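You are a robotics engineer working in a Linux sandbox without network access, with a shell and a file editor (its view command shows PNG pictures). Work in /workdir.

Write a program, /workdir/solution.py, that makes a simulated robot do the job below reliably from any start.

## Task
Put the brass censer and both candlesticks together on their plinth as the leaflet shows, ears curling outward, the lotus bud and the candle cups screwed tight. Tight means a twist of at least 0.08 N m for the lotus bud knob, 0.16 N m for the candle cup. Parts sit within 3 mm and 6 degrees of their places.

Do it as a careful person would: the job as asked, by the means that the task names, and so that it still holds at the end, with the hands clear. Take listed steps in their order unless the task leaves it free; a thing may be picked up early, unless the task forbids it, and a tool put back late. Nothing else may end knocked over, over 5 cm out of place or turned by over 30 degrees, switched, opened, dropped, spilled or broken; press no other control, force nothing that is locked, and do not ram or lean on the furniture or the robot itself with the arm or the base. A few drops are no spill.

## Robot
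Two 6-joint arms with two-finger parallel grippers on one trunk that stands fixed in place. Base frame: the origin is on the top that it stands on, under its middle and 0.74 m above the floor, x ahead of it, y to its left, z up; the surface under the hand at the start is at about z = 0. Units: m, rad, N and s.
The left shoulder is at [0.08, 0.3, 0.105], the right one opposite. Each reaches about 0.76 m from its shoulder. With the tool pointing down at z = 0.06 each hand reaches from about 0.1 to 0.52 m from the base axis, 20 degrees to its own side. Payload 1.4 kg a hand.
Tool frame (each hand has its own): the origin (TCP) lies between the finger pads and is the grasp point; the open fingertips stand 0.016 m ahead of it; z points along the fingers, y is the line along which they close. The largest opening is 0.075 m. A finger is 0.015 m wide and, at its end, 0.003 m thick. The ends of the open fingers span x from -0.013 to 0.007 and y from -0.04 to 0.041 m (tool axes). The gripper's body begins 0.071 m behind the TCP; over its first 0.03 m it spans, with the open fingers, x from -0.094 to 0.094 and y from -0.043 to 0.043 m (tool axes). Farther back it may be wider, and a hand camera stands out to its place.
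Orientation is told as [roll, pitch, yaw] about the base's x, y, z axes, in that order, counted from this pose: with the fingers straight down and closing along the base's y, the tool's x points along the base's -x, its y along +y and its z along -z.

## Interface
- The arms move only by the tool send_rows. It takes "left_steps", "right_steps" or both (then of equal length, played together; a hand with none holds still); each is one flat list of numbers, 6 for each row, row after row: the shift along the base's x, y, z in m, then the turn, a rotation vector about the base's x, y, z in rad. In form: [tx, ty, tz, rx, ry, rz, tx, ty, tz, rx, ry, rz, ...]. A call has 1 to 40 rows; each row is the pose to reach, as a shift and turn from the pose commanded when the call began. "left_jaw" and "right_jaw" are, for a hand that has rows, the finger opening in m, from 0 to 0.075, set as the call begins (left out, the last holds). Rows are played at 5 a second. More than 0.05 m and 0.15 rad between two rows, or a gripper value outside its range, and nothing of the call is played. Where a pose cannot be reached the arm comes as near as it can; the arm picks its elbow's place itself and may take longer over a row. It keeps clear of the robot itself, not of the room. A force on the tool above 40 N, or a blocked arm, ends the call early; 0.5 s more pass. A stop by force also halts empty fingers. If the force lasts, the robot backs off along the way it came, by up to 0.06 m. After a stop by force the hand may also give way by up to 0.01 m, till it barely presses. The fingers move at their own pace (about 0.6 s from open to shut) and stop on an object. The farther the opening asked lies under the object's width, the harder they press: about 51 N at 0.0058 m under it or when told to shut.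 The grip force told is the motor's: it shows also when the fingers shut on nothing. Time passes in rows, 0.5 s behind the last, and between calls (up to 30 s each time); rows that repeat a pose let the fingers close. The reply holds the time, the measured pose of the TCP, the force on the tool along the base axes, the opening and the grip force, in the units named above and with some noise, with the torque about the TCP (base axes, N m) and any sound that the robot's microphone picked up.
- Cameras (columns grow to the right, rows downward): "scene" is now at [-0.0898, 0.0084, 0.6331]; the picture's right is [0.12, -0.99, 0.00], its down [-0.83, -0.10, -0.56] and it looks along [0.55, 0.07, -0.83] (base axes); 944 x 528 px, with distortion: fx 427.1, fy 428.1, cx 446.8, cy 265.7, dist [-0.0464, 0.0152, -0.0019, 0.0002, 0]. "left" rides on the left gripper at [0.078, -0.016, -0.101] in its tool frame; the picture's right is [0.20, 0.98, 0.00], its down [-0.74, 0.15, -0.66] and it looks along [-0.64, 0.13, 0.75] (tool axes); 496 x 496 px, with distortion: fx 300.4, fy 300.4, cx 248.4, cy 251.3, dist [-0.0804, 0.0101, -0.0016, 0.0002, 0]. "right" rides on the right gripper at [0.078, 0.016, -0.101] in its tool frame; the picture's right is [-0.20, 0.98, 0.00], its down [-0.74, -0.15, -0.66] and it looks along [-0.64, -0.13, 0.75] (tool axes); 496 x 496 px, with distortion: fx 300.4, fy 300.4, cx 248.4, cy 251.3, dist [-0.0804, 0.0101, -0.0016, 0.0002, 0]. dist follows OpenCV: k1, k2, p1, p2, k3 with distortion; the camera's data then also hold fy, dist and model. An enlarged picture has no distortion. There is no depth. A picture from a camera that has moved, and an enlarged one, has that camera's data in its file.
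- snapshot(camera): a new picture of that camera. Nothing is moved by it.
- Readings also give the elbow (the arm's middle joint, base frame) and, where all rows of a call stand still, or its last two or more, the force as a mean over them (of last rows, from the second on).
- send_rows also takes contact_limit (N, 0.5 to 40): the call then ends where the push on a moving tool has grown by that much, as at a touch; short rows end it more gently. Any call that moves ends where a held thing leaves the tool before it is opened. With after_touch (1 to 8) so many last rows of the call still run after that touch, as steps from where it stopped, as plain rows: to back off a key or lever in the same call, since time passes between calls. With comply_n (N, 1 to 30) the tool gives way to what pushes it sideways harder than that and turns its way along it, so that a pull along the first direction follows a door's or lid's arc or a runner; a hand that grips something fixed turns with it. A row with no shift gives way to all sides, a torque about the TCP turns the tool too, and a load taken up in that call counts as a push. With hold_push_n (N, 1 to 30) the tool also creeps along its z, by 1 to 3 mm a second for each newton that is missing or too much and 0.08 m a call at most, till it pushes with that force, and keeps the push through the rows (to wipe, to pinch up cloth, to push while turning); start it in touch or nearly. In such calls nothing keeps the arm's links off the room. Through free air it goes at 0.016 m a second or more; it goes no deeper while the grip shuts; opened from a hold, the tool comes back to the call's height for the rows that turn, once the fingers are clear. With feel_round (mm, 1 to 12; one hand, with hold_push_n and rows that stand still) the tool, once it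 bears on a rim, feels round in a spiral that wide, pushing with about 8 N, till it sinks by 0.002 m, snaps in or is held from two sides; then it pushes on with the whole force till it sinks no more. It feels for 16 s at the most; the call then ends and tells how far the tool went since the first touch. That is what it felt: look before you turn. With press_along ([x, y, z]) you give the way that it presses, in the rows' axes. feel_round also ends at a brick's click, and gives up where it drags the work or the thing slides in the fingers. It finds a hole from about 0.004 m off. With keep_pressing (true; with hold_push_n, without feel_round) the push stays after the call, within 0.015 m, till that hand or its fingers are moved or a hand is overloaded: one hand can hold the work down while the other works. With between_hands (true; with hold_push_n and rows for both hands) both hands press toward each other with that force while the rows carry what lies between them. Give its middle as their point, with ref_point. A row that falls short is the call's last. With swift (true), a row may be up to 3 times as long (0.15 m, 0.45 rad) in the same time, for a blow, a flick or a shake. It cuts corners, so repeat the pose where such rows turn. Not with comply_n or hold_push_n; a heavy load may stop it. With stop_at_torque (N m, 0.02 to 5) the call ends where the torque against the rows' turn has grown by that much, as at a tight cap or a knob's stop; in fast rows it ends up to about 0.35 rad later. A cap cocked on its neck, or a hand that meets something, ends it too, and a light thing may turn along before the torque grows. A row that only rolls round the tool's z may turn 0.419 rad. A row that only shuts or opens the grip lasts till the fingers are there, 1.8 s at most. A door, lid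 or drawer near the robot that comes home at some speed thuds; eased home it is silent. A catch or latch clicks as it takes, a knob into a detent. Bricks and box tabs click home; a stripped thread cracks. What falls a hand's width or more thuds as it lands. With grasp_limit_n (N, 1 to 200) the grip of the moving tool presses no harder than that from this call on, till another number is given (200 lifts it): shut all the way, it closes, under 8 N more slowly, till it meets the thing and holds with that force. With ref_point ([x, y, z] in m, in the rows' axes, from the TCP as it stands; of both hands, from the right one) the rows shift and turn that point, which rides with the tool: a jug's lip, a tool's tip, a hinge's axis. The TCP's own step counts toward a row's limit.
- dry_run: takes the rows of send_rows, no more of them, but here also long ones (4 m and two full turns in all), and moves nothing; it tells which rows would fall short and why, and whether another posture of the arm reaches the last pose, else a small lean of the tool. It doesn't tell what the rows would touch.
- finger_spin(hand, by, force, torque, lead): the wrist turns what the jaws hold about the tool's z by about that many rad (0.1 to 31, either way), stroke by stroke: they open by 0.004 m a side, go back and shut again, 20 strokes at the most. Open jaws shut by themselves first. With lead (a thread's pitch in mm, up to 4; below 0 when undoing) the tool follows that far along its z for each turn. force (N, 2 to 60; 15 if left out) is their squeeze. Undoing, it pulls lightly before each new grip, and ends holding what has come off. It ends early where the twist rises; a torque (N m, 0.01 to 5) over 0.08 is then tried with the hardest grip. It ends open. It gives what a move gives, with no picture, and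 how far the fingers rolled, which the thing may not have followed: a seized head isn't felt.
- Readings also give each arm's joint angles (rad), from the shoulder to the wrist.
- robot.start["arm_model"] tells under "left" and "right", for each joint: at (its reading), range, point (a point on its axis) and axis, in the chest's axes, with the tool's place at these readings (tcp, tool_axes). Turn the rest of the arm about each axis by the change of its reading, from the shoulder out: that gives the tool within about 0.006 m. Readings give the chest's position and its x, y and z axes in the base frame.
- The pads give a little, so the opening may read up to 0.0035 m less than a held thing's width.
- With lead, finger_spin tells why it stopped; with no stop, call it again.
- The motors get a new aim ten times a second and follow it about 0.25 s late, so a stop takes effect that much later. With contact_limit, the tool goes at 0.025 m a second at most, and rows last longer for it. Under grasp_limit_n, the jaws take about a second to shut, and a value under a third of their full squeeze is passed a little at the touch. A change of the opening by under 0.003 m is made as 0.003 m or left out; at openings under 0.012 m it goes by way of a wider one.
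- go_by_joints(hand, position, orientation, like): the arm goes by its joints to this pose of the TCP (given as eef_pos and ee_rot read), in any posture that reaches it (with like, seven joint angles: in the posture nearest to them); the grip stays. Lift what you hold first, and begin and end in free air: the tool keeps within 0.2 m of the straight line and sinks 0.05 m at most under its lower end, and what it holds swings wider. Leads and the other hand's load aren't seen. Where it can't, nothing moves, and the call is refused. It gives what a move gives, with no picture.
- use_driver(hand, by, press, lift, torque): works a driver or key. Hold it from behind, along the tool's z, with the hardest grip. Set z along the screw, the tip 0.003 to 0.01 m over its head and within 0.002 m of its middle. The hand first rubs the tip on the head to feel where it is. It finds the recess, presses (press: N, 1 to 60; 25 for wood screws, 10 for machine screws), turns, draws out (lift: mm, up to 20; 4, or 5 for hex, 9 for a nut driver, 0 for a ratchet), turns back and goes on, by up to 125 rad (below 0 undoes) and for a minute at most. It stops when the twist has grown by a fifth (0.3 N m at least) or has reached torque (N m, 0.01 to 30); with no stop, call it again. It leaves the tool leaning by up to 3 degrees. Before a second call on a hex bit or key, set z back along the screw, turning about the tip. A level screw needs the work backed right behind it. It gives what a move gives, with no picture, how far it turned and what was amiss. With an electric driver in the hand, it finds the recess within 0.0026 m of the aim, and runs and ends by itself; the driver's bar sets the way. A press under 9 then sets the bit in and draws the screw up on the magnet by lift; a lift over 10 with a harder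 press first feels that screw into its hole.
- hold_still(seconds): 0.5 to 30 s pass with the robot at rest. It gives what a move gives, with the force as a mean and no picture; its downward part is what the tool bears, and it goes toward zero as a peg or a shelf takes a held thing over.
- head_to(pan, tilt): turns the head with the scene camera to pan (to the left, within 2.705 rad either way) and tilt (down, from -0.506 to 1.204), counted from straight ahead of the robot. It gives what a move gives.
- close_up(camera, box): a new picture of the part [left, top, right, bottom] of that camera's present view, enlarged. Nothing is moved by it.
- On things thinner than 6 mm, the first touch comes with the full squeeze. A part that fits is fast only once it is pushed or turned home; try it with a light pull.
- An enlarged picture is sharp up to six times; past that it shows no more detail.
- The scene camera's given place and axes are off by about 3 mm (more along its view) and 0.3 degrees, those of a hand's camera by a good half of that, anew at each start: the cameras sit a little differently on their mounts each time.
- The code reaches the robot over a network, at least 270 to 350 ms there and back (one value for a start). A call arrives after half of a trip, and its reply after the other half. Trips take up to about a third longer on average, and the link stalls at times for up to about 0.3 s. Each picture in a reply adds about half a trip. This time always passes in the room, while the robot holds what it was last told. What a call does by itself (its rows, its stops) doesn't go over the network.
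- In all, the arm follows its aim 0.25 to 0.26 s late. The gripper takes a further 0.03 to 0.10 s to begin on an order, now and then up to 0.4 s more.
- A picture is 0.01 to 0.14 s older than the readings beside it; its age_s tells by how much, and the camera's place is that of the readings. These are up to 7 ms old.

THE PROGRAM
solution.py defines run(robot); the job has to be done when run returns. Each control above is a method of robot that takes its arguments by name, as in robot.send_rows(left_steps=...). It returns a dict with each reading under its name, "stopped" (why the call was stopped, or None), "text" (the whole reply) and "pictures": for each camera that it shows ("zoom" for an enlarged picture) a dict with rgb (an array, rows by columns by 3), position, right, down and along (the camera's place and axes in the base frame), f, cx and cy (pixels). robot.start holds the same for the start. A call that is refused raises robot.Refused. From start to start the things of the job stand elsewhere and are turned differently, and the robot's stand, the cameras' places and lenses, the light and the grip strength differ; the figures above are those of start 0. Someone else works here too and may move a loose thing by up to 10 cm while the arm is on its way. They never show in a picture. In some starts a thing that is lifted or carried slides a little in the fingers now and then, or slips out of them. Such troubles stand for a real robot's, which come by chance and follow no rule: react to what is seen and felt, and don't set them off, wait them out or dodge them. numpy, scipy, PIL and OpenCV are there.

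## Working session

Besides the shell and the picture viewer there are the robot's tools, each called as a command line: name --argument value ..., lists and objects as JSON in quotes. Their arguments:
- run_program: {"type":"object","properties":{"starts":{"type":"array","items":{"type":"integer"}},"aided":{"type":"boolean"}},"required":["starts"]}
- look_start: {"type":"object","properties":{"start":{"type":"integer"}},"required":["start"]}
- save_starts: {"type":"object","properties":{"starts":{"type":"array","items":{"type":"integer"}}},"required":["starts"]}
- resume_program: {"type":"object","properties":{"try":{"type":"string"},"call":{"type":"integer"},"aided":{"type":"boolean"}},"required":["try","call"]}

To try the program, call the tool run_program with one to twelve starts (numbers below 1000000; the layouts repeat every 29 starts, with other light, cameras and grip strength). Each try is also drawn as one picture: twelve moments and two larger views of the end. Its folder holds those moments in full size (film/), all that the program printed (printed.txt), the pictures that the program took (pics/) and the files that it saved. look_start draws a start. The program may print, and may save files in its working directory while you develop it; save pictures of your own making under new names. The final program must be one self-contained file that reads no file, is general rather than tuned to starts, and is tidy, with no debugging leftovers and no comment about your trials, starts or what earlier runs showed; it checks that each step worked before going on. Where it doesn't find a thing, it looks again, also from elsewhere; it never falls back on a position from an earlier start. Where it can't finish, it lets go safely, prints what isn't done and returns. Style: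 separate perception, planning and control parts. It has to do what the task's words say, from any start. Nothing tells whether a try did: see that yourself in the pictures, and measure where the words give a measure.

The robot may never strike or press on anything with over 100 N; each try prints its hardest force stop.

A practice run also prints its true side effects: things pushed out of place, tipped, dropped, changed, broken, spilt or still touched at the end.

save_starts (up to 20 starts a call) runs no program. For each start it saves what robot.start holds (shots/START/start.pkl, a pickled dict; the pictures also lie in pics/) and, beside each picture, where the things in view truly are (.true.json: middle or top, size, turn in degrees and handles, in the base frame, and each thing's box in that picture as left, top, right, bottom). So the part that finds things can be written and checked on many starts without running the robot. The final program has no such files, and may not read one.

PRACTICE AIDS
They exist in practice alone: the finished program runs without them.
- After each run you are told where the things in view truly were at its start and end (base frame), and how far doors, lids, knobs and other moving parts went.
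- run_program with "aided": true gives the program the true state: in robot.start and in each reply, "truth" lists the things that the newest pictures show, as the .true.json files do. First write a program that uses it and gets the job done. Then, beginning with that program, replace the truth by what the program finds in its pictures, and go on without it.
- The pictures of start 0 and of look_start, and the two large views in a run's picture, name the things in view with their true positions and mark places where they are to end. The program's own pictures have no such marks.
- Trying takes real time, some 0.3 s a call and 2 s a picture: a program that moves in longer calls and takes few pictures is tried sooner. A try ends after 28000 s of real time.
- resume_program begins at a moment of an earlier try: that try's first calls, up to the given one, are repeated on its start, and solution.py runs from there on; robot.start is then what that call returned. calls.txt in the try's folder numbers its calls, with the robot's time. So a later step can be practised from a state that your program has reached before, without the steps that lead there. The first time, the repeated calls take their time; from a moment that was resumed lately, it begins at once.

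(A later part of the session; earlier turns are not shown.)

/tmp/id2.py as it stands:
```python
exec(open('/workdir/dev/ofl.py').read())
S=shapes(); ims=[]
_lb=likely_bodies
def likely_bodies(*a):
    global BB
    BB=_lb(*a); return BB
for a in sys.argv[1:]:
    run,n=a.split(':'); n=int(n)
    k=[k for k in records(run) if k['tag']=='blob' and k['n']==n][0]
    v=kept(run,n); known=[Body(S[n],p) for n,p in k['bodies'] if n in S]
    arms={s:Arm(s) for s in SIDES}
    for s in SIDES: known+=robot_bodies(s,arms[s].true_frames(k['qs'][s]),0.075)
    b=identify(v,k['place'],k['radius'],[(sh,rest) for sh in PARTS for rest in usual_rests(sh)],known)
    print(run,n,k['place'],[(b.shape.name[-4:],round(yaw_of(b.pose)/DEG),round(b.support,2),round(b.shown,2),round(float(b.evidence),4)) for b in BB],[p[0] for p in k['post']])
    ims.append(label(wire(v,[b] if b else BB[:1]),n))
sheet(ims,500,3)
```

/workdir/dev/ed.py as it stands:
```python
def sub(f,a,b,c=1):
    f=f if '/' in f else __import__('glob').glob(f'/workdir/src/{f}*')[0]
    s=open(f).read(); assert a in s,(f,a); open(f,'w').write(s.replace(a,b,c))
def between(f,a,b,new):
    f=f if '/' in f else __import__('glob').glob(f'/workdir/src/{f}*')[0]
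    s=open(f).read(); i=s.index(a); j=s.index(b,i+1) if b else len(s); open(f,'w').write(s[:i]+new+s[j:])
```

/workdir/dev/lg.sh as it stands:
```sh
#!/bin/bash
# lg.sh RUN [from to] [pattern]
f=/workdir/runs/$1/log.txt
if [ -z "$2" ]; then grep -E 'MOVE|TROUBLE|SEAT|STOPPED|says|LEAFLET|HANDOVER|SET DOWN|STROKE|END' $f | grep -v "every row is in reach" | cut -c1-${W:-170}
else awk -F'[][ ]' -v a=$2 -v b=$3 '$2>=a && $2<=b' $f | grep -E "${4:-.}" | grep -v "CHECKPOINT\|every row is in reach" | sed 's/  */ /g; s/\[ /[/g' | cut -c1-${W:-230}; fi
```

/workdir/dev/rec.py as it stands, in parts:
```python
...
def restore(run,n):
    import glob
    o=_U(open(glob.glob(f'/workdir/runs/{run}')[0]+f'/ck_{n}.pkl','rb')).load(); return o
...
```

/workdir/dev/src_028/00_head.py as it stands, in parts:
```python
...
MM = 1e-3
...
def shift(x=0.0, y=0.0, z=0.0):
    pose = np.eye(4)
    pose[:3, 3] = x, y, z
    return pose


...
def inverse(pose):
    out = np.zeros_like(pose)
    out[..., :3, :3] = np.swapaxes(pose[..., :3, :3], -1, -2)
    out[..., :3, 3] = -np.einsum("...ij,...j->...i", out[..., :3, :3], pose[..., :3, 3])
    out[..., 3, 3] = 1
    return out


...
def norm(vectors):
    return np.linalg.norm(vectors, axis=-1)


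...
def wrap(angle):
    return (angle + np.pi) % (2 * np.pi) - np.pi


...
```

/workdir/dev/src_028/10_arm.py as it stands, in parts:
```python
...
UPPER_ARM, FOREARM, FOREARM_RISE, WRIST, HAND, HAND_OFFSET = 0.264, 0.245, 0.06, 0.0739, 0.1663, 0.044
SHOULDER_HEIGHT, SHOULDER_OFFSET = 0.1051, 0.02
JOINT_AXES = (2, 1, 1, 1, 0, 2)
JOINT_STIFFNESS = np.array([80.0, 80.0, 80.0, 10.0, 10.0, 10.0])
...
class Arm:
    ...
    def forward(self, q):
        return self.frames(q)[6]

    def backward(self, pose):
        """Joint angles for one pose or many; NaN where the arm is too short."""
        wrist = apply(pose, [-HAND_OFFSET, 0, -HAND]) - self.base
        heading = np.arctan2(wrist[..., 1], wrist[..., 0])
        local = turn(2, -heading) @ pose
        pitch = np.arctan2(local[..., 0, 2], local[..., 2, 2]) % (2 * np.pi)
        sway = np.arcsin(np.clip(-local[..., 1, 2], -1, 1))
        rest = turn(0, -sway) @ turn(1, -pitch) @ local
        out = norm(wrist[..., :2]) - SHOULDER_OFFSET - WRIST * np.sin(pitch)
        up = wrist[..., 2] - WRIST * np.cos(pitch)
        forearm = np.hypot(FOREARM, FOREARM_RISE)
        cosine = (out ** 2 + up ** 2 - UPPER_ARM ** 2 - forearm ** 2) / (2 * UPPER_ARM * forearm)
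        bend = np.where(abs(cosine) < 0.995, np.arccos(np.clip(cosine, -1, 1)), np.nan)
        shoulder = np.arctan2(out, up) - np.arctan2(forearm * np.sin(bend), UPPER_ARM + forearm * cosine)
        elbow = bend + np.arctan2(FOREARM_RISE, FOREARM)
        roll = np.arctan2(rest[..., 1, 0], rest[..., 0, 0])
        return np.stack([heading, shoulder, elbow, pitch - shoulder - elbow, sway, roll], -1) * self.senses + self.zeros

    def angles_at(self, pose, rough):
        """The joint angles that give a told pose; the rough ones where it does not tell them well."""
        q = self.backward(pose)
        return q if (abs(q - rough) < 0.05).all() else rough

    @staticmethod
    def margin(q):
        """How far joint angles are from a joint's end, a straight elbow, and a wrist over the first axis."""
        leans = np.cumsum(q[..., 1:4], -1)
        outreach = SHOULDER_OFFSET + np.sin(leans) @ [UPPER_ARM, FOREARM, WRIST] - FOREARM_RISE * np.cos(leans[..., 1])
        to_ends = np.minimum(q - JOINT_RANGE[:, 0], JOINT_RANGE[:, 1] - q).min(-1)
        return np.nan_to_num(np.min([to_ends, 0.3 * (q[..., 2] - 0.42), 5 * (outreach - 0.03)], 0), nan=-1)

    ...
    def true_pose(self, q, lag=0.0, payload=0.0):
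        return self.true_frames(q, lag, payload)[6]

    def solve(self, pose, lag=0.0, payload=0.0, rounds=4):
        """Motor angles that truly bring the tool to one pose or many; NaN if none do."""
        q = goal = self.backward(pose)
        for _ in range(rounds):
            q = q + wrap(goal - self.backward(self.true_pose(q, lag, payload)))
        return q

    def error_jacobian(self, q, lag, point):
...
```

```bash
cd /workdir && cat > /tmp/e5.py <<'EOF'
exec(open('/workdir/dev/ed.py').read())
sub('10',"abs(cosine) < 0.995","abs(cosine) < 1.1")
sub('10','"""Joint angles for one pose or many; NaN where the arm is too short."""','"""Joint angles for one pose or many; NaN where the arm is clearly too short."""')
sub('10','''        q = goal = self.backward(pose)
        for _ in range(rounds):
            q = q + wrap(goal - self.backward(self.true_pose(q, lag, payload)))
        return q
''','''        q = self.backward(pose)
        for _ in range(rounds):
            q = self.backward(pose @ inverse(self.true_pose(q, lag, payload)) @ self.forward(q))
        return np.where(q[..., 2:3] > STRAIGHT_ELBOW + 0.06, q, np.nan)
''')
sub('10',"elbow = bend + np.arctan2(FOREARM_RISE, FOREARM)","elbow = bend + STRAIGHT_ELBOW")
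sub('10',"JOINT_AXES = ","STRAIGHT_ELBOW = np.arctan2(FOREARM_RISE, FOREARM)\nJOINT_AXES = ")
sub('10',"0.3 * (q[..., 2] - 0.42)","0.3 * (q[..., 2] - STRAIGHT_ELBOW - 0.18)")
EOF
python3 /tmp/e5.py; cat > /tmp/t1.py <<'EOF'
exec(open('/workdir/dev/ofl.py').read())
job=restore('028_start26',622); rng=np.random.default_rng(0)
for arm in job.driver.arms.values():
    q=rng.uniform([-1.5,-1,0.35,-1.4,0.3,-2],[1.5,1.5,2.8,1.5,2.8,2],(20000,6)); q=q[arm.margin(q)>-0.01]
    pitch=q[:,1:4].sum(1); q=q[(pitch>0.8)&(pitch<3.6)]
    P=arm.true_pose(q,0.0,0.3)
    def old(pose,r):
        qq=goal=arm.backward(pose)
        for _ in range(r): qq=qq+wrap(goal-arm.backward(arm.true_pose(qq,0.0,0.3)))
        return qq
    for r in (1,2,4):
        for name,s in (('new',arm.solve(P,0.0,0.3,r)),('old',old(P,r))):
            e=norm(arm.true_pose(s,0.0,0.3)[:,:3,3]-P[:,:3,3])/MM
            print(arm.side,r,name,len(q),np.isnan(e).sum(),np.nanpercentile(e,[50,90,99,99.9]).round(3))
print(arm.solve(P[0]),arm.solve(shift(2)@P[0]), arm.margin(arm.solve(P[0])))
EOF
python3 /tmp/t1.py; W=200 dev/lg.sh 028_start42 100 420 | grep -v "settle\|CHECK\|  turn\| shut\|STROKE" | awk '!/ grip |inspect|scan/||(++c%6==1)' | cut -c1-170
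```

```text
left 1 new 12947 1 [0.115 0.403 1.701 3.497]
left 1 old 12947 1 [ 0.174  0.773  5.055 35.48 ]
left 2 new 12947 0 [0.003 0.022 0.245 1.083]
left 2 old 12947 2 [ 0.005  0.054  1.384 10.006]
left 4 new 12947 0 [0.    0.    0.006 0.079]
left 4 old 12947 4 [0.    0.    0.194 4.153]
right 1 new 12910 0 [0.172 0.289 0.526 0.922]
right 1 old 12910 0 [0.127 0.301 2.594 5.702]
right 2 new 12910 0 [0.004 0.01  0.059 0.121]
right 2 old 12910 0 [0.002 0.015 1.35  3.727]
right 4 new 12910 0 [0.    0.    0.001 0.006]
right 4 old 12910 0 [0.    0.    0.677 3.55 ]
[-0.6299 -0.3377  2.3209  1.4055  0.7436  1.2081] [nan nan nan nan nan nan] 0.13054407017629366
[104 181s] scan scene []
[105 181s] blob scene [0.229 0.276 0.02 ] 0.065 None
[107 181s] blob left [0.127 0.398 0.02 ] 0.031 None
[107 181s] lookout left 18.1 of 57.5 [0.19 0.53 0.03]
[110 188s] blob scene [0.229 0.276 0.02 ] 0.065 None
[112 188s] blob left [0.126 0.395 0.02 ] 0.031 ('fluted stem', array([0.1313, 0.3913, 0.0003]), 0.84, 0)
[112 188s] lookout right 16.2 of 39.4 [0.27 -0.61 0.03]
[119 209s] blob right [0.2 0.301 0.02 ] 0.03 None
[120 209s] blob right [0.306 0.272 0.02 ] 0.018 None
[120 209s] lookout left 15.5 of 28.2 [0.2 0.3 0.03]
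[125 227s] scan scene []
[126 227s] blob scene [0.23 0.278 0.02 ] 0.059 ('censer bowl', array([0.219 , 0.2699, -0. ]), 0.79, 0)
[127 227s] level [0. 0. -0.2 0.1 0. 0. ] rest [-0. 1.7 0.1 -2.6 -0. -0.4 -0.1 -0.5 0.8 0.1 -3.4] [1.3 1.1 1.1 2.3 1.1 1.4 3.4 1.5 1.4 4. 2.9]
[132 234s] plinth linth [0.3 -1.5 -0. -0. 0. 0.2] 0.89 175:0.89,163:0.89,173:0.89 ERR[0.1 -0.4 3.5]
[132 234s] LEAFLET [(array([0.618, -0.028, 0. ]), 1, array([-0.088, -0.226, 0. ]), array([0.172, 0.222, 0.285]))] MISSING []
[135 238s] MOVE censer stand [0.466 -0.111 0. ] right 0 23 0.4 (True, array([0.3 , -0.053, 0.02 ]))
[142 250s] locate stand [0.2 0.1 0. -0. 0. 0.7] 0.11 109:0.07,160:0.13 cam[-0.1 0. -0.2]
[142 250s] locate stand [0. 0.1 0.1 0. 0. -0.1] 0.11 117:0.07,162:0.15 cam[-0. 0. -0.3]
[142 250s] locate stand [-0. 0.3 0. -0. -0. 0.3] 0.11 109:0.06,157:0.14 cam[-0. 0. -0.2]
[142 250s] locate stand [0. -0.3 0.1 -0. 0. 0.5] 0.12 122:0.08,168:0.16 cam[0. -0.4 -0.2]
[142 250s] locate stand [0.4 -0.1 0.1 -0. 0. -0.2] 0.10 105:0.07,155:0.13 cam[0.1 0. -0.1]
[142 250s] locate stand [0.3 -0.6 0.1 0. 0. -0.1] 0.12 130:0.07,167:0.16 cam[0.1 -0.5 -0.1]
[142 250s] locate stand [-0.4 0.4 0. 0. -0. 0.1] 0.11 106:0.07,157:0.13 cam[0. -0. -0.1]
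[142 250s] TROUBLE the censer stand is not where it was
[147 261s] blob scene [0.421 -0.158 0.02 ] 0.046 ('censer stand', array([0.4318, -0.1609, -0.0001]), 0.86, 0)
[147 261s] MOVE censer stand [0.432 -0.161 -0. ] right 0 23 0.4 (True, array([0.3 , -0.053, 0.02 ]))
[150 267s] scan right [('foot', 0.5, 0.5, 0.4)]
[153 271s] locate stand [-0.3 0. 0.1 -0. -0. -0.1] 0.80 124:0.87,158:0.74 ERR[0.6 -0.8 -0.5] cam[0.4 -0.2 -0. ]
[153 271s] locate stand [-0.3 0.1 0.1 -0.1 -0. 6.4] 0.69 127:0.79,159:0.61 ERR[0.5 -0.8 -0.5] cam[0.3 -0.2 -0.1]
[153 271s] locate stand [-0.1 0.3 0. 0. -0. -5.6] 0.60 123:0.69,157:0.53 ERR[0.7 -0.7 -0.5] cam[0.1 0.1 0. ]
[153 271s] locate stand [-0.1 0.1 0. -0. 0. 1.4] 0.40 144:0.43,165:0.37 ERR[0.8 -0.8 -0.5] cam[0.1 -0.2 -0. ]
[153 271s] locate stand [0. 0.2 0. 0. 0. -2.6] 0.44 119:0.47,157:0.42 ERR[0.9 -0.7 -0.6] cam[-0.1 -0.2 0. ]
[153 271s] locate stand [-0.3 0.1 0.1 -0. 0. 1.4] 0.39 156:0.41,168:0.36 ERR[0.6 -0.7 -0.5] cam[0.1 -0.2 -0.1]
[153 271s] locate stand [0.1 0.1 -0. -0. 0. -0.7] 0.39 115:0.41,156:0.38 ERR[0.9 -0.8 -0.6] cam[-0.2 -0.2 0. ]
[156 276s] at grasp [-0.9 -1. -0.9 0.1 0.1 -0.1]
[158 280s] lifted [-0.2 0.8 -1. -0.2 0.3 0. ] 0.0426
[164 287s] watch left [-0.09 0.12 0.09]
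[173 298s] miss [-0.2 1.2 3.3 -0. -0.3 0. ] 0.0426
[174 302s] home [-1.3 -0.5 -0.3 -0.2 0.2 0.2] [0.6, 1.1, 5.2]
[177 302s] grip stand [0.1 0.4 0.7 0.5 -0.6 -0.2] 0.84 62:0.88,87:0.80,87:0.86 ERR[-0.2 -1. 0.3] | stack [-0.4 0. 0. 0. 0. 0. ] 0.82 102:0.89,128:0.72,92:0.88 cam[0.1 -0.
[177 302s] depth [1. 0.3 0.5] 0.5
[183 309s] SEAT censer stand [1. 0.1 0.1] 0.1
[183 309s] MOVE candlestick foot [0.37 -0.294 0. ] right 1 0 1.3 (True, array([0.269, -0.181, 0.02 ]))
[190 325s] locate foot [-0.3 0. 0.1 0. -0.1 0.4] 0.81 167:0.80,160:0.83 ERR[0.6 -2.1 0.1] cam[0.4 -0.2 0.2]
[193 330s] at grasp [-0.9 0.1 1.4 -0. 0. -0.2]
[195 334s] lifted [0.1 0.8 -2.2 0.2 -0.3 0. ] 0.0053
[199 337s] scan scene []
[201 341s] watch left [-0.1 0.19 0.09]
[210 353s] miss [-0.4 0.6 4.3 -0. -0.2 -0.1] 0.0053
[211 356s] home [-0.5 0.1 0.7 0.1 0.3 0. ] [1.0, 1.3, 5.7]
[214 356s] depth [0.3 0.8 0.4] 0.4
[220 364s] inspect foot [0.2 0.2 0.8 -0. -0.2 -0.3] 0.80 108:0.77,94:0.81,139:0.81 ERR[0.1 -0.5 1.3] | stack [0.1 0.2 0. 0. 0. 0. ] 0.86 145:0.89,71:0.78,121:0.89 cam[-0.
[220 364s] SEAT candlestick foot [0.1 0.3 0.1] 0.1
[220 364s] MOVE candlestick foot [0.614 0.319 0. ] left 0 45 1.9 (True, array([0.331, 0.074, 0.02 ]))
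[228 381s] locate foot [-0.2 6.5 0.6 -0.2 -0. -0.5] 0.36 172:0.25,78:0.60 ERR[-1.7 -3. -2.4] cam[1.5 1.5 -0.3]
[228 381s] TROUBLE the candlestick foot is not where it was
[233 391s] blob scene [0.601 0.31 0.02 ] 0.034 ('candlestick foot', array([0.6152, 0.3187, -0.0002]), 0.85, 0)
[233 391s] MOVE candlestick foot [0.615 0.319 -0. ] left 2 60 2.2 (True, array([0.331, 0.074, 0.02 ]))
[240 402s] locate foot [-0.7 -0.7 0.1 -0. -0. 0. ] 0.83 180:0.84,101:0.81 ERR[1.5 -0.1 -0.2] cam[0.9 -0.4 0.4]
[243 407s] at grasp [0.6 0.2 -1.1 -0.1 0.2 0.2]
[245 412s] lifted [-0. -0.1 -5.5 -0. -0.2 -0.1] 0.0049
[247 412s] grip foot [1. 0.1 0.2 0. -0. 0.2] 0.84 166:0.85,37:0.79 ERR[1.8 0. -0.3] cam[0.5 -0.2 0.3]
[252 422s] watch right [-0.14 -0.03 0.12]
[261 434s] miss [1.1 -0.5 4. -0. -0.2 0.1] 0.0049
[262 438s] home [0.7 -0.1 -0.4 0.3 -0.6 0.2] [0.4, -0.2, 2.4]
[265 438s] depth [1.7 0.4 0.6] 0.6
[271 445s] inspect foot [-0.3 -0.3 0.2 0.1 -0.1 0. ] 0.76 59:0.83,69:0.62,64:0.84 ERR[0.5 -1.2 0.7] | stack [-0.1 -0.1 -0. 0. 0. 0. ] 0.88 57:0.89,115:0.87,108:0.88 cam[0
[271 445s] SEAT candlestick foot [1.5 0.2 0.1] 0.1
[271 445s] MOVE censer bowl [0.219 0.27 0. ] left 0 23 1.3 (True, array([0.299, -0.054, 0.066]))
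[278 461s] locate bowl [-1. -0. 0.2 0. -0. 0.4] 0.81 133:0.78,186:0.83 ERR[0. -1.2 -0.3] cam[0.2 -0.5 -0.9]
[281 466s] at grasp [1.2 -0.3 -0.8 0.1 0.2 0. ]
[283 470s] lifted [-1.1 -0.1 -0.9 0. 0.4 0.2] 0.0551
[288 476s] scan left [(' lid', 1.0, 0.74, 0.19), ('foot', 0.32, 0.72, 0.2)]
[289 479s] watch right [-0.01 -0.2 0.07]
[301 495s] miss [0.6 1.8 1.5 0.6 0. -0.1] 0.0551
[305 498s] miss [-0.4 0.8 2.2 0.3 0.3 -0.2] 0.0551
[311 504s] miss [0.4 -0.3 1.7 -0.3 0.1 -0.2] 0.0551
[312 508s] home [-0.3 0.5 0.6 0. -0.1 -0.1] [3.3, -3.4, 3.2]
[315 508s] depth [1.1 0.4 0.4] 0.3
[321 515s] inspect bowl [-0.3 0.7 0.2 -0.3 -0.1 -0.2] 0.81 107:0.82,126:0.81,99:0.80 ERR[0.4 -0.7 0.2] | stack [-0.1 -0.2 0.1 0. -0. 0. ] 0.80 50:0.81,15:0.82,80:0.79 cam
[321 515s] SEAT censer bowl [0.9 0.2 0.3] 0.3
[321 515s] MOVE censer lid [0.574 -0.349 0. ] right 0 38 0.4 (True, array([0.299, -0.055, 0.134]))
[328 530s] locate r lid [0.9 -0.3 -0. -0. 0. 0.1] 0.72 63:0.68,155:0.74 ERR[1.6 -1.3 -0.5] cam[0.2 0.7 -0. ]
[333 537s] at grasp [0. -0.2 -0.2 0.1 -0. 0. ]
[335 542s] lifted [1.4 0.5 -2.8 0. 0.1 0.1] 0.0559
[340 547s] scan right []
[341 551s] watch left [-0.09 0.15 -0.03]
[352 566s] miss [0. 0.7 2.2 0.2 -0. -0.1] 0.0559
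[353 570s] home [-0.6 -0.9 0. -0.3 -0.1 0.1] [1.2, 0.0, 3.7]
[356 570s] depth [0.6 0.2 0.3] 0.3
[362 577s] SEAT censer lid [0.4 0. 0.2] 0.2
[362 577s] MOVE lotus bud [0.179 -0.32 0.011] right 0 90 4.3 (True, array([0.299, -0.054, 0.168]))
[366 592s] scan scene []
[370 596s] locate s bud [-0.1 0.5 -0.2 -0.5 0.2 -1. ] 0.85 118:0.84,194:0.85 ERR[0.3 -1.3 0.4] cam[0.3 -0. 0.2]
[373 601s] at grasp [0.4 0.2 0.4 0. 0. 0.1]
[375 605s] lifted [-1.1 0.6 -1.6 0.1 -0. -0. ] 0.0236
[377 605s] HANDOVER 8.3 0 [0.272 -0.086 0.273]
[382 619s] offered s bud [-0.3 0.7 0.5 -0. 0. -0. ] 0.75 136:0.75 ERR[-0.1 0.3 0.3] cam[0.2 -0.4 -0.3]
[387 627s] at grasp [-2.9 2.1 -1.2 0.9 0.2 -0.3]
[391 634s] HANDOVER 8.3 0 [0.36 0.044 0.233]
[399 653s] offered s bud [-0.4 1.1 0.1 0.1 0. 0.1] 0.73 137:0.73 ERR[-0.6 0.3 0.6] cam[0.2 -0.6 -0. ]
[403 659s] at grasp [-2.7 -1.3 -0.5 0.2 0.5 -0.8]
[412 668s] plinth linth [8.1 -1.5 0. 0. 0. -1.7] 0.88 137:0.89,110:0.87,89:0.88 ERR[0.1 -0.5 3.5]
[416 675s] scan scene []
[418 678s] HANDOVER 9.7 0 [0.336 0.039 0.251]
```

```bash
cd /workdir && W=200 dev/lg.sh 028_start42 375 445 | grep -v "settle\|CHECK\|scan" | cut -c1-150; W=200 dev/lg.sh 028_start48 60 600 | grep "blob\|TROUBLE\|MOVE\|lookout\|LEAF\|scan.*bowl" | awk '/LEAF/{f=1} f||/bowl|0.2[0-9]* 0.[12]/' | cut -c1-150
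```

```text
[375 605s] lifted [-1.1 0.6 -1.6 0.1 -0. -0. ] 0.0236
[377 605s] grip s bud [0.6 0.3 0.4 -0.3 -0.4 -0.1] 0.88 105:0.89,145:0.87 ERR[-0.3 -0.4 0.6] cam[0. 0.1 0. ]
[377 605s] HANDOVER 8.3 0 [0.272 -0.086 0.273]
[380 611s] grip s bud [-0.2 0.4 0.9 -0.1 -0.1 0. ] 0.80 141:0.71,147:0.88 ERR[0.2 -0.4 0.8] cam[-0.1 -0.3 -0. ]
[382 619s] offered s bud [-0.3 0.7 0.5 -0. 0. -0. ] 0.75 136:0.75 ERR[-0.1 0.3 0.3] cam[0.2 -0.4 -0.3]
[387 627s] at grasp [-2.9 2.1 -1.2 0.9 0.2 -0.3]
[388 629s] shut 0.0 39.2
[388 629s] TROUBLE the fingers have not shut on the lotus bud
[391 634s] HANDOVER 8.3 0 [0.36 0.044 0.233]
[397 645s] grip s bud [-0.5 1.4 0.4 1.3 0.7 1.4] 0.81 216:0.78,110:0.87 ERR[-0.2 -0.8 0.5] cam[-0.1 0.1 -0.2]
[399 653s] offered s bud [-0.4 1.1 0.1 0.1 0. 0.1] 0.73 137:0.73 ERR[-0.6 0.3 0.6] cam[0.2 -0.6 -0. ]
[403 659s] at grasp [-2.7 -1.3 -0.5 0.2 0.5 -0.8]
[404 661s] shut 0.0 27.6
[404 661s] TROUBLE the fingers have not shut on the lotus bud
[412 668s] plinth linth [8.1 -1.5 0. 0. 0. -1.7] 0.88 137:0.89,110:0.87,89:0.88 ERR[0.1 -0.5 3.5]
[418 678s] HANDOVER 9.7 0 [0.336 0.039 0.251]
[424 688s] grip s bud [-0.5 0.5 0.2 0.6 0.1 0.6] 0.77 179:0.72,108:0.86 ERR[0.5 -0.9 0.1] cam[-0. -0.3 -0.1]
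[426 695s] offered s bud [-0.6 0.8 0.7 0. 0.1 -0. ] 0.78 138:0.78 ERR[-0.1 -0.1 0.8] cam[0.3 -0.4 -0.4]
[430 702s] at grasp [-1.1 0.2 0.2 -0. 0.1 -0.3]
[431 704s] shut 0.0201 57.2
[438 710s] grip s bud [0.6 1.7 2.6 0.6 0.3 0.6] 0.56 97:0.56,41:0.54 ERR[-7.8 4.2 8.8] cam[1. 0.1 0.4] cam[-0.4 -0. 0. ]
[438 710s] grip s bud [0.7 2. 2.6 0.6 -0.3 0.9] 0.55 95:0.57,40:0.50 ERR[-7.8 4.4 8.7] cam[0.8 -0.2 0.1] cam[-0.4 0.1 0.2]
[438 710s] grip s bud [3.1 -1.3 0.5 -0.6 -1.9 0.8] 0.66 145:0.84,76:0.33 ERR[-5.8 1.4 1. ] cam[-0.4 2.1 1. ] cam[0.7 -0.6 -0.9]
[438 710s] grip s bud [-5.7 1.2 3.6 -0.2 4.4 -2.1] 0.80 141:0.82,113:0.77 ERR[0.9 -1. -0.7] cam[-0.7 -0.5 -0.3] cam[0.2 0.1 0. ]
[438 710s] grip s bud [-3.7 1.1 1.2 0.3 2. -0.4] 0.51 166:0.55,108:0.46 ERR[4.2 -2.1 -4.7] cam[-0.5 0. -0. ] cam[0.2 0. -0.1]
[438 710s] grip s bud [-0.4 0.6 2.5 0.5 -0.7 1.1] 0.44 197:0.47,110:0.40 ERR[8.7 -4.8 -7.7] cam[0.1 -1.1 -0.5] cam[-0.3 0.3 0.4]
[438 710s] grip s bud [-0.8 1.1 3. 0. -6.3 3.1] 0.83 139:0.85,117:0.81 ERR[1.7 -0.5 -0.3] cam[-0.7 -0.5 -0.4] cam[0.2 0.2 0.1]
[438 710s] grip s bud [-0.8 -0.5 1.6 -0.6 1.5 -1.4] 0.41 171:0.39,120:0.43 ERR[10. -5.2 -8.3] cam[0. 0.8 0.6] cam[0.2 -0.2 -0.4]
[438 710s] grip s bud [0.6 -0.1 -0.2 0.2 2.3 -0.7] 0.54 158:0.58,104:0.47 ERR[3. -2.2 -3.8] cam[0.8 -0.2 0.2] cam[-0.4 0.1 0.1]
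[438 710s] grip s bud [-1.9 -0.6 -0.1 0.1 0.4 0. ] 0.48 157:0.56,112:0.38 ERR[3.7 -2.1 -3.2] cam[-0.2 -0.8 -0.6] cam[-0.1 0.2 0.3]
[438 710s] grip s bud [-4.1 1.9 3.2 0.5 0.3 0.6] 0.45 154:0.40,107:0.52 ERR[4.9 -1.7 -3.4] cam[-0.7 -0.6 -0.4] cam[0.2 0.2 0.1]
[438 710s] grip s bud [-0.5 -0.1 0.8 0.2 -2.8 1.4] 0.45 211:0.48,88:0.38 ERR[12.1 -4.9 -9. ] cam[-0.2 -1.1 -0.6] cam[-0.1 0.3 0.4]
[438 710s] doubt [(22, 0.68, 0.28), (111, 1.35, 0.03)] True 12.1
[441 710s] grip s bud [0.3 -0.7 0.1 -0.9 -1. -0.5] 0.82 144:0.83,112:0.81 ERR[1.8 -0.8 -0.5] cam[0.1 0.1 0.1] cam[0. -0.1 -0.1]
[445 725s] watch right [-0.1 -0.1 0.07]
[68 120s] blob scene [0.227 0.201 0.02 ] 0.061 None
[85 138s] blob scene [0.229 0.197 0.02 ] 0.06 None
[88 143s] blob scene [0.237 0.201 0.02 ] 0.092 None
[95 153s] blob right [0.228 0.201 0.02 ] 0.037 None
[101 173s] blob scene [0.228 0.196 0.02 ] 0.073 None
[105 180s] blob scene [0.228 0.196 0.02 ] 0.073 None
[118 205s] blob scene [0.228 0.196 0.02 ] 0.074 None
[125 220s] lookout left 1.8 of 5.3 [0.2 0.18 0.03]
[131 232s] blob scene [0.227 0.198 0.02 ] 0.061 None
[164 283s] LEAFLET [(array([0.623, -0.135, 0. ]), -1, array([-0.09 , -0.227, 0. ]), array([0.17 , 0.222, 0.285]))] MISSING ['censer bowl']
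[172 294s] blob scene [0.226 0.201 0.02 ] 0.061 None
[175 300s] blob scene [0.229 0.197 0.02 ] 0.061 None
[178 305s] blob scene [0.236 0.201 0.02 ] 0.091 None
[178 305s] lookout left 76.8 of 219.6 [0.33 0.62 0.03]
[182 315s] blob scene [0.227 0.195 0.02 ] 0.075 None
[183 315s] lookout right 82.1 of 149.3 [0.31 -0.61 0.03]
[189 332s] lookout left 24.6 of 77.8 [0.18 0.49 0.03]
[195 344s] blob scene [0.229 0.196 0.02 ] 0.066 None
[196 344s] lookout right 24.3 of 54.3 [0.27 -0.58 0.03]
[202 360s] lookout left 10.4 of 32.3 [0.3 0.57 0.03]
[208 374s] blob scene [0.227 0.197 0.02 ] 0.071 None
[209 374s] lookout right 9.9 of 23.3 [0.27 -0.4 0.03]
[215 390s] lookout right 5.9 of 18.0 [0.29 -0.38 0.03]
[218 395s] lookout right 6.1 of 15.5 [0.3 -0.38 0.03]
[221 404s] lookout right 4.4 of 14.6 [0.27 -0.41 0.03]
[224 412s] lookout right 4.2 of 14.3 [0.29 -0.38 0.03]
[227 417s] lookout right 4.2 of 14.2 [0.29 -0.38 0.03]
[230 421s] lookout right 6.3 of 14.2 [0.29 -0.38 0.03]
[233 426s] lookout left 4.9 of 12.2 [0.19 0.45 0.03]
[239 440s] blob scene [0.228 0.197 0.02 ] 0.064 None
[240 440s] lookout right 4.2 of 7.3 [0.29 -0.38 0.03]
[247 455s] blob right [0.278 -0.377 0.02 ] 0.02 None
[247 455s] MOVE censer stand [0.103 -0.169 0. ] right 0 8 0.8 (True, array([0.287, -0.131, 0.02 ]))
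[251 463s] blob scene [0.228 0.203 0.02 ] 0.061 None
[265 481s] blob scene [0.227 0.204 0.02 ] 0.061 None
[287 511s] MOVE candlestick foot [0.39 -0.222 0. ] right 1 8 1.5 (True, array([0.287, -0.263, 0.02 ]))
[293 528s] blob scene [0.229 0.204 0.02 ] 0.067 None
[306 543s] blob scene [0.229 0.204 0.02 ] 0.067 None
[327 574s] MOVE candlestick foot [0.558 0.125 0. ] left 0 30 1.9 (True, array([0.287, 0. , 0.02 ]))
[332 587s] blob scene [0.229 0.204 0.02 ] 0.067 None
[346 608s] blob scene [0.23 0.204 0.02 ] 0.067 None
[375 658s] blob scene [0.226 0.202 0.02 ] 0.061 None
[378 663s] blob scene [0.229 0.197 0.02 ] 0.061 None
[381 669s] blob scene [0.235 0.202 0.02 ] 0.091 None
[382 669s] lookout right 72.9 of 216.7 [0.26 -0.62 0.03]
[387 684s] blob right [0.242 0.261 0.02 ] 0.027 None
[387 684s] lookout left 69.5 of 110.1 [0.23 0.33 0.03]
[393 702s] blob scene [0.227 0.197 0.02 ] 0.063 None
[394 702s] lookout right 9.6 of 29.1 [0.29 -0.38 0.03]
[400 716s] lookout left 8.9 of 24.7 [0.4 0.62 0.03]
[406 729s] blob scene [0.226 0.196 0.02 ] 0.076 None
[407 729s] lookout right 6.5 of 16.5 [0.3 -0.45 0.03]
[413 746s] lookout right 5.3 of 13.7 [0.3 -0.38 0.03]
[416 750s] lookout right 5.3 of 13.4 [0.1 -0.48 0.03]
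[420 759s] lookout right 5.2 of 13.0 [0.25 -0.48 0.03]
[423 764s] lookout right 5.1 of 12.7 [0.32 -0.36 0.03]
[426 768s] lookout right 5.0 of 12.5 [0.3 -0.38 0.03]
[429 773s] lookout right 5.0 of 12.5 [0.3 -0.38 0.03]
[432 777s] lookout right 5.0 of 12.5 [0.3 -0.38 0.03]
[435 781s] lookout right 5.0 of 12.5 [0.31 -0.37 0.03]
[438 787s] lookout right 5.0 of 12.5 [0.3 -0.38 0.03]
[441 793s] TROUBLE no censer bowl is to be seen
[446 800s] blob scene [0.225 0.202 0.02 ] 0.061 None
[449 806s] blob scene [0.228 0.198 0.02 ] 0.061 None
[452 811s] blob scene [0.237 0.201 0.02 ] 0.092 None
[453 811s] lookout right 72.8 of 217.6 [0.26 -0.62 0.03]
[457 824s] lookout left 70.8 of 122.5 [0.27 0.64 0.03]
[463 845s] lookout right 7.9 of 21.4 [0.28 -0.4 0.03]
[469 862s] lookout right 6.2 of 19.0 [0.27 -0.45 0.03]
[472 868s] lookout right 5.8 of 16.2 [0.3 -0.38 0.03]
[475 873s] lookout right 5.3 of 13.9 [0.26 -0.51 0.03]
[478 877s] lookout right 5.3 of 13.6 [0.3 -0.38 0.03]
[481 884s] lookout right 5.2 of 13.4 [0.31 -0.37 0.03]
[484 893s] lookout right 5.1 of 13.2 [0.31 -0.37 0.03]
[487 897s] lookout right 5.0 of 13.1 [0.3 -0.38 0.03]
[490 902s] lookout right 5.0 of 13.0 [0.3 -0.38 0.03]
[493 906s] lookout right 5.0 of 13.0 [0.41 -0.78 0.03]
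[497 913s] lookout right 5.0 of 13.0 [0.3 -0.38 0.03]
[501 921s] blob scene [0.226 0.204 0.02 ] 0.071 None
[502 921s] lookout right 4.0 of 12.0 [0.28 -0.38 0.03]
[505 930s] blob scene [0.226 0.204 0.02 ] 0.071 None
[506 930s] TROUBLE no censer bowl is to be seen
[515 944s] blob scene [0.227 0.202 0.02 ] 0.062 None
[518 949s] blob scene [0.228 0.198 0.02 ] 0.061 None
[521 954s] blob scene [0.236 0.201 0.02 ] 0.091 None
[524 960s] blob scene [0.226 0.201 0.02 ] 0.061 None
[527 965s] blob scene [0.228 0.198 0.02 ] 0.061 None
[530 971s] blob scene [0.236 0.201 0.02 ] 0.092 None
[531 971s] lookout right 72.9 of 217.6 [0.26 -0.62 0.03]
[536 984s] blob right [0.324 0.244 0.02 ] 0.03 None
[536 984s] lookout left 81.6 of 140.4 [0.33 0.52 0.03]
[542 1003s] blob scene [0.227 0.196 0.02 ] 0.07 None
[543 1003s] lookout left 28.0 of 57.2 [0.1 0.5 0.03]
[547 1011s] lookout left 7.6 of 27.7 [0.26 0.59 0.03]
[551 1023s] blob scene [0.23 0.197 0.02 ] 0.061 None
[552 1023s] lookout right 8.1 of 17.3 [0.3 -0.37 0.03]
[558 1042s] lookout right 5.6 of 14.0 [0.26 -0.45 0.03]
[562 1050s] blob right [0.218 0.204 0.02 ] 0.076 ('censer bowl', array([0.2187, 0.1948, 0.0007]), 0.72, 0)
[562 1050s] MOVE censer bowl [0.219 0.195 0.001] right 0 30 1.8 (True, array([0.287, -0.132, 0.066]))
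[599 1103s] MOVE censer lid [0.344 -0.506 0. ] right 0 30 0.4 (True, array([0.287, -0.132, 0.134]))
```

```bash
cd /workdir && python3 /tmp/id2.py 028_start48:68 028_start48:85 028_start48:88 028_start48:101 028_start42:105 028_start48:562 2>&1 | sed 's/np.float64//g' | cut -c1-420; sed -n 1,20p src/35_fit.py; sed -n '/^class Outline/,$p' src/35_fit.py
```

```text
028_start48 68 [0.2265 0.2013 0.02  ] [('bowl', 29, 0.7, (1.0), 0.0983), ('bowl', 16, 0.66, (1.0), 0.0733), ('bowl', 163, 0.59, (1.0), 0.0294), ('tand', 89, 0.24, (1.0), -0.0923), ('tand', 105, 0.27, (1.0), -0.0834), (' pan', 2, 0.34, (1.0), -0.0826), (' ear', -19, 0.38, (0.8), -0.0233), (' ear', -159, 0.41, (0.72), -0.0109), (' ear', 90, 0.33, (0.8), -0.0323), (' lid', 0, 0.39, (1.0), -0.0444), ('foot', 4, 0.31, (1.
028_start48 85 [0.2285 0.197  0.02  ] [('tand', 91, 0.25, (1.0), -0.0876), ('tand', 105, 0.26, (1.0), -0.0845), ('bowl', 29, 0.64, (1.0), 0.0629), ('bowl', 15, 0.63, (1.0), 0.0559), ('bowl', 164, 0.57, (1.0), 0.0197), (' pan', -2, 0.38, (1.0), -0.0651), (' ear', -34, 0.34, (0.8), -0.029), (' ear', 79, 0.33, (0.8), -0.0304), (' ear', -156, 0.54, (0.86), 0.0032), (' lid', 0, 0.32, (1.0), -0.0699), ('stem', 3, 0.32, (1.
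028_start48 88 [0.2366 0.2015 0.02  ] [('bowl', 28, 0.68, (1.0), 0.0991), ('bowl', 16, 0.69, (1.0), 0.1006), ('bowl', 167, 0.61, (1.0), 0.0496), ('tand', 106, 0.22, (1.0), -0.1296), ('tand', 121, 0.24, (1.0), -0.1157), (' pan', 0, 0.28, (1.0), -0.1301), (' ear', 106, 0.33, (0.81), -0.0575), (' ear', 93, 0.33, (0.81), -0.0542), (' lid', 3, 0.38, (1.0), -0.0792)] []
028_start48 101 [0.2282 0.1962 0.02  ] [('tand', 90, 0.25, (1.0), -0.1122), ('tand', 107, 0.28, (1.0), -0.1009), ('bowl', 28, 0.67, (1.0), 0.1003), ('bowl', 15, 0.64, (1.0), 0.0822), ('bowl', 166, 0.59, (1.0), 0.0361), (' pan', 1, 0.36, (1.0), -0.0928), (' ear', 78, 0.35, (0.79), -0.0347), (' ear', -36, 0.32, (0.8), -0.0373), (' ear', -149, 0.46, (0.73), -0.007), ('foot', -3, 0.24, (1.0), -0.146), (' lid', 1, 0.31, (
028_start42 105 [0.2294 0.2758 0.02  ] [('bowl', 164, 0.67, (1.0), 0.082), ('bowl', 0, 0.7, (1.0), 0.0993), ('bowl', 30, 0.62, (1.0), 0.0542), ('tand', 120, 0.29, (1.0), -0.0798), ('tand', 105, 0.29, (1.0), -0.0796), (' pan', 0, 0.33, (1.0), -0.087), (' bud', -77, 0.5, (1.0), -0.0067), (' bud', -108, 0.34, (1.0), -0.0308), (' bud', 142, 0.49, (1.0), -0.0086), (' lid', 0, 0.49, (1.0), -0.0144), (' ear', -28, 0.32, (0.
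028_start48 562 [0.2182 0.2041 0.02  ] [('bowl', 27, 0.71, (0.97), 0.1123), ('bowl', 9, 0.68, (1.0), 0.0941), ('bowl', 165, (0.58), (1.0), 0.0427), (' lid', 0, 0.48, (1.0), -0.019), (' ear', -25, 0.4, (0.83), -0.0254), (' ear', -24, 0.37, (0.9), -0.032), ('tand', 93, 0.23, (1.0), -0.1019), ('tand', 122, 0.28, (1.0), -0.0864), ('foot', 1, 0.24, (0.97), -0.1076), (' bud', -21, 0.39, (1.0), -0.0271), (' bud', -38, 0.4, 
# =============================================================================
# Perception: fitting shapes to outlines
# =============================================================================

ROUGHNESS = {"brass": 0.16 * MM, "wood": 0.45 * MM}
EDGE_BIAS = 0.2 * MM
EDGE_POINTS = 6


def spread(*values):
    """A pose covariance from spreads in mm (x, y, z) and degrees (about x, y, z)."""
    return np.diag((np.array(values, float) * np.repeat([MM, DEG], 3)) ** 2)


def lever(frame, point):
    """The matrix that gives the small move of a point on a frame, in the base's axes, from the frame's in its own."""
    carry = np.kron(np.eye(2), frame[:3, :3])
    carry[:3, 3:] = np.cross(frame[:3, :3].T, point - frame[:3, 3]).T
    return carry

class Outline:
    """Points on the visible outer outline of a body in a view, with their outward normals."""

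    def __init__(self, view, body, others=(), count=220):
        hulls = hulls_of(view, body)
        extent = np.ptp(np.clip(view.pixels(body.box), 0, view.size), axis=0).sum()
        gap = max(1.0, 2 * extent / count)
        columns = []
        for piece, (order, pixels) in zip(body.shape.pieces, hulls):
            if piece.give is None or len(order) < 3:
                continue
            sides = np.roll(pixels, -1, 0) - pixels
            run = np.r_[0, np.cumsum(norm(sides))]
            marks = np.arange(gap * (0.37 * len(columns) % 1), run[-1], gap)
            edge = np.minimum(np.searchsorted(run, marks, "right") - 1, len(order) - 1)
            start, end = order[edge], np.roll(order, -1)[edge]
            share = ((marks - run[edge]) / np.maximum(norm(sides)[edge], 1e-9))[:, None]
            normals = unit(sides[edge])[:, ::-1] * [1, -1]
            normals *= np.sign(((pixels[edge] - pixels.mean(0)) * normals).sum(1))[:, None]
            grazing = piece.round & (piece.corners[start, 2] != piece.corners[end, 2])
            columns.append((piece.corners[start] * (1 - share) + piece.corners[end] * share, normals,
                            np.maximum(piece.give, 0.012 * grazing), np.full(len(marks), piece.look)))
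        if not columns:
            columns = [(np.zeros((0, 3)), np.zeros((0, 2)), np.zeros(0), np.zeros(0, str))]
        points, normals, give, looks = (np.concatenate(c) for c in zip(*columns))
        places = apply(body.pose, points)
        pixels = view.pixels(places)
        own = paint(np.zeros(view.size[::-1], np.uint8), hulls)
        alike = silhouette(view, [o for o in others if o.shape.look == body.shape.look])

        def covered(mask, distance):
            spot = np.clip(np.round(pixels + distance * normals).astype(int), 0, view.size - 1)
            return mask[spot[:, 1], spot[:, 0]] > 0

        keep = view.inside(pixels, 3) & ~covered(own, 1.6) & ~covered(own, 3.5)
        self.whole = max(keep.sum(), 1)
        keep &= ~covered(alike, 0) & ~covered(alike, 4)
        keep[keep] = ~hidden(view.eye, places[keep], others, 0.7 * MM)
        self.points, self.normals, self.give, self.looks = points[keep], normals[keep], give[keep], looks[keep]
        self.pixels = pixels[keep]
        self.scale = view.scale_at(body.middle)
        self.spacing = gap / self.scale

    def __len__(self):
        return len(self.points)


def tint_slopes(view, look, shrink):
    """Gradient of the tint, in a picture made smaller by shrink; its length is at most 1."""
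    key = look, shrink
    if key not in view.slopes:
        small = view.rgb if shrink == 1 else cv2.resize(view.rgb, None, fx=1 / shrink, fy=1 / shrink,
                                                        interpolation=cv2.INTER_AREA)
        level = cv2.GaussianBlur(np.minimum(tint(small, look), 1), (0, 0), 1.0)
        slope = np.dstack([cv2.Sobel(level, cv2.CV_32F, 1, 0), cv2.Sobel(level, cv2.CV_32F, 0, 1)]) / 8
        view.slopes[key] = slope / np.sqrt((slope ** 2).sum(2, keepdims=True) + 0.1 ** 2)
    return view.slopes[key]


def best_shift(view, outline, reach, shrink=None):
    """The shift in pixels, within reach, that lays an outline best on the picture, and its score."""
    look = max(ROUGHNESS, key=lambda look: (outline.looks == look).sum())
    shrink = shrink or max(1, int(round(reach / 12)), int(outline.scale / 1500))
    slopes, used = tint_slopes(view, look, shrink), outline.looks == look
    steps = np.arange(-int(reach / shrink) - 1, int(reach / shrink) + 2)
    spots = np.round((outline.pixels[used] + 0.5) / shrink - 0.5).astype(int)
    columns = np.clip(spots[:, :1] + steps, 0, slopes.shape[1] - 1)
    rows = np.clip(spots[:, 1:] + steps, 0, slopes.shape[0] - 1)
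    facing = -np.einsum("nrck,nk->nrc", slopes[rows[:, :, None], columns[:, None, :]],
                        outline.normals[used].astype(np.float32))
    score = (np.maximum(facing, 0) ** 2).sum(0) / max(len(facing), 8)
    score *= 1 - 0.1 * (steps[:, None] ** 2 + steps ** 2) / steps[-1] ** 2
    row, column = np.unravel_index(score.argmax(), score.shape)
    return np.array([steps[column], steps[row]]) * float(shrink), float(score.max())


def rod_shift(view, pixels, normals, reach):
    """The shift in pixels, across a rod and within reach, that lays both its sides best on edges; None if none does."""
    across = np.linalg.svd(normals, full_matrices=False)[2][0]
    sides = [normals @ across > 0.9, normals @ across < -0.9]
    if min(side.sum() for side in sides) < 6:
        return None
    steps = np.arange(-int(reach) - 2, int(reach) + 2.1, 0.5)
    colours = cv2.remap(view.smooth, (pixels[:, None] + steps[:, None] * across).astype(np.float32), None,
                        cv2.INTER_LINEAR, borderMode=cv2.BORDER_REPLICATE)
    contrast = norm(colours[:, 4:] - colours[:, :-4]) / (colours[:, 2:-2].mean(2) + 40)
    peaks = contrast ** 2 / (contrast ** 2 + 0.06 ** 2) * (contrast >= maximum_filter1d(contrast, 3))
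    edges = gaussian_filter1d(maximum_filter1d(peaks, 5), 2)
    score = np.sqrt(edges[sides[0]].mean(0) * edges[sides[1]].mean(0)) * (1 - 0.1 * (steps[2:-2] / reach) ** 2)
    rod_shift.last = score  #D
    return steps[2 + score.argmax()] * across if score.max() > 0.3 else None


def rough_edges(view, outline, reach, offsets, weights):
    """Edges for the first stages of a fit, in which a steel rod is matched as a whole."""
    steel = outline.looks == "steel"
    move = rod_shift(view, outline.pixels[steel], outline.normals[steel], reach) if steel.any() else None
    weights[steel] = 0
    if move is not None:
        offsets[steel, 0], weights[steel, 0] = outline.normals[steel] @ move, 1
    return offsets, weights


def edges_near(view, outline, reach):
    """For each outline point, the likeliest edges along its normal: offsets (px) and weights."""
    offsets = np.arange(-reach - 5, reach + 5.1, 0.5, dtype=np.float32)
    line = outline.pixels[:, None] + offsets[:, None] * outline.normals[:, None]
    sideways = outline.normals[:, None, ::-1] * [1, -1]
    colours = sum(cv2.remap(view.smooth, (line + s * sideways).astype(np.float32), None, cv2.INTER_LINEAR,
                            borderMode=cv2.BORDER_REPLICATE) for s in (-1.2, 0, 1.2)) / 3
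    level = np.zeros(colours.shape[:2], np.float32)
    for look in set(outline.looks):
        level[outline.looks == look] = np.minimum(tint(colours[outline.looks == look], look), 1)
    slope = norm(colours[:, 4:] - colours[:, :-4])[:, 7:-7]
    left, here, right = slope[:, :-2], slope[:, 1:-1], slope[:, 2:]
    inner = np.maximum(level[:, :-20], level[:, 5:-15])
    outer = np.minimum(level[:, 15:-5], level[:, 20:])
    sense = np.clip(0.25 + 1.5 * (inner - outer), 0.03, 1) * np.clip(1.25 - outer, 0.1, 1)
    sense[outline.looks == "steel"] = 0.6
    contrast = here / (colours[:, 10:-10].mean(2) + 40)
    weight = sense * contrast ** 2 / (contrast ** 2 + 0.06 ** 2) * (here >= left) * (here > right)
    place = offsets[10:-10] + 0.25 * (left - right) / np.minimum(left - 2 * here + right, -1e-6)
    best = np.argsort(-weight, 1)[:, :3]
    weight = np.take_along_axis(weight, best, 1)
    return np.where(weight > 0, np.take_along_axis(place, best, 1), 0), weight


def fit_bodies(bodies, views, others=(), reach=0.004):
    """Moves bodies and cameras, within their doubts, so that the outlines lie on the pictures' edges.

    reach is how far off a body may be. Sets each body's pose, doubt, shown (the share of its outline
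    that is not hidden), support (the share of that which was found), borne_out (how well each point
    was found, in the views that agree) and evidence (by what length the found outline outweighs the
    rest). Returns copies of the views with their new poses and doubts.
    """
    views = [copy.copy(view) for view in views]
    things = list(bodies) + views
    priors = [thing.pose for thing in things]
    pairs = list(itertools.product(range(len(views)), range(len(bodies))))
    posed = 6 * len(things)
    stiffness = block_diag(*[np.linalg.inv(thing.doubt) for thing in things],
                           np.eye(len(pairs)), np.eye(len(pairs)) / 1.2 ** 2)
    extra, links = np.zeros(2 * len(pairs)), np.eye(len(stiffness))
    for v, b in pairs:
        if bodies[b].hand == views[v].camera:
            first = 6 * (len(bodies) + v)
            links[6 * b:6 * b + 6, first:first + 6] = -lever(shift(*views[v].eye), bodies[b].pose[:3, 3])
    stiffness = links.T @ stiffness @ links
    normal, found = stiffness, {}
    for stage, (search, width) in enumerate(((0, 3.0), (6, 2.5), (4, 1.4), (3, 0.9))):
        sets = []
        for pair, (v, b) in enumerate(pairs):
            view, body = views[v], bodies[b]
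            outline = Outline(view, body, [o for o in bodies if o is not body] + list(others))
            if len(outline) < 10:
                continue
            grow = max(1.0, outline.scale / 3500)
            if stage == 0:
                move, score = best_shift(view, outline, reach * outline.scale)
                offsets, weights = (outline.normals @ move)[:, None], np.full((len(outline), 1), float(score > 0.12))
            else:
                offsets, weights = edges_near(view, outline, int(search * grow))
            if stage < 2:
                offsets, weights = rough_edges(view, outline, reach * outline.scale, offsets, weights)
            sets.append((pair, outline, offsets, weights, width * grow))
        for _ in range(2 if stage == 0 else 4):
            away = np.r_[np.concatenate([difference(t.pose, p) for t, p in zip(things, priors)]), extra]
            normal, slope, found = stiffness.copy(), stiffness @ away, {}
            for pair, outline, offsets, weights, sigma in sets:
                v, b = pairs[pair]
                view, body = views[v], bodies[b]
                places = apply(body.pose, outline.points)
                local = apply(inverse(view.pose), places)
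                pull = np.c_[outline.normals, -(outline.normals * local[:, :2]).sum(1) / local[:, 2]]
                pull = (pull * view.focal[0] / local[:, 2:]) @ view.pose[:3, :3].T
                give = outline.give * abs((pull @ body.pose[:3, :3])[:, :2] * outline.points[:, :2]).sum(1)
                bias, swell, blur = pair, len(pairs) + pair, np.hypot(0.25, EDGE_BIAS * outline.scale)
                moved = ((view.pixels(places) - outline.pixels) * outline.normals).sum(1) + extra[bias] * blur
                misses = (moved + give * (extra[swell] - 1))[:, None] - offsets
                widths = np.hypot(sigma, give)[:, None] if stage else np.full((len(outline), 1), 1e3)
                odds = weights * np.exp(-0.5 * (misses / widths) ** 2)
                trust = odds.sum(1) / (odds.sum(1) + 0.12)
                miss = (odds * misses).sum(1) / (odds.sum(1) + 1e-9)
                noise = np.hypot(np.hypot(0.3 if stage else 1.5, ROUGHNESS[body.shape.look] * outline.scale), 0.8 * give)
                weight = trust / noise ** 2 * EDGE_POINTS / max(len(outline), 100)
                rows = np.c_[pull, np.cross(places - body.pose[:3, 3], pull),
                             -pull, -np.cross(places - view.eye, pull), np.full(len(pull), blur), give]
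                used = np.r_[6 * b + np.arange(6), 6 * (len(bodies) + v) + np.arange(6), posed + bias, posed + swell]
                normal[np.ix_(used, used)] += rows.T @ (rows * weight[:, None])
                slope[used] += rows.T @ (weight * miss)
                found[v, b] = outline, trust
            change = -np.linalg.solve(normal, slope)
            for thing, step in zip(things, change[:posed].reshape(-1, 6)):
                thing.pose = nudge(thing.pose, step)
            extra += change[posed:]
    covariance = np.linalg.inv(normal)
    for index, thing in enumerate(things):
        thing.doubt = covariance[6 * index:6 * index + 6, 6 * index:6 * index + 6]
    for b, body in enumerate(bodies):
        seen = [(outline, trust) for (_, own), (outline, trust) in found.items() if own == b]
        body.shown = max((len(outline) / outline.whole for outline, _ in seen), default=0.0)
        body.support = float(np.concatenate([trust for _, trust in seen]).mean()) if seen else 0.0
        body.borne_out = np.concatenate([[]] + [trust for _, trust in seen if trust.mean() > 0.45])
        body.evidence = sum((trust - 0.55).sum() * outline.spacing for outline, trust in seen)
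    fit_bodies.found = {k: (*v, None) for k, v in found.items()}  #D
    return views
```

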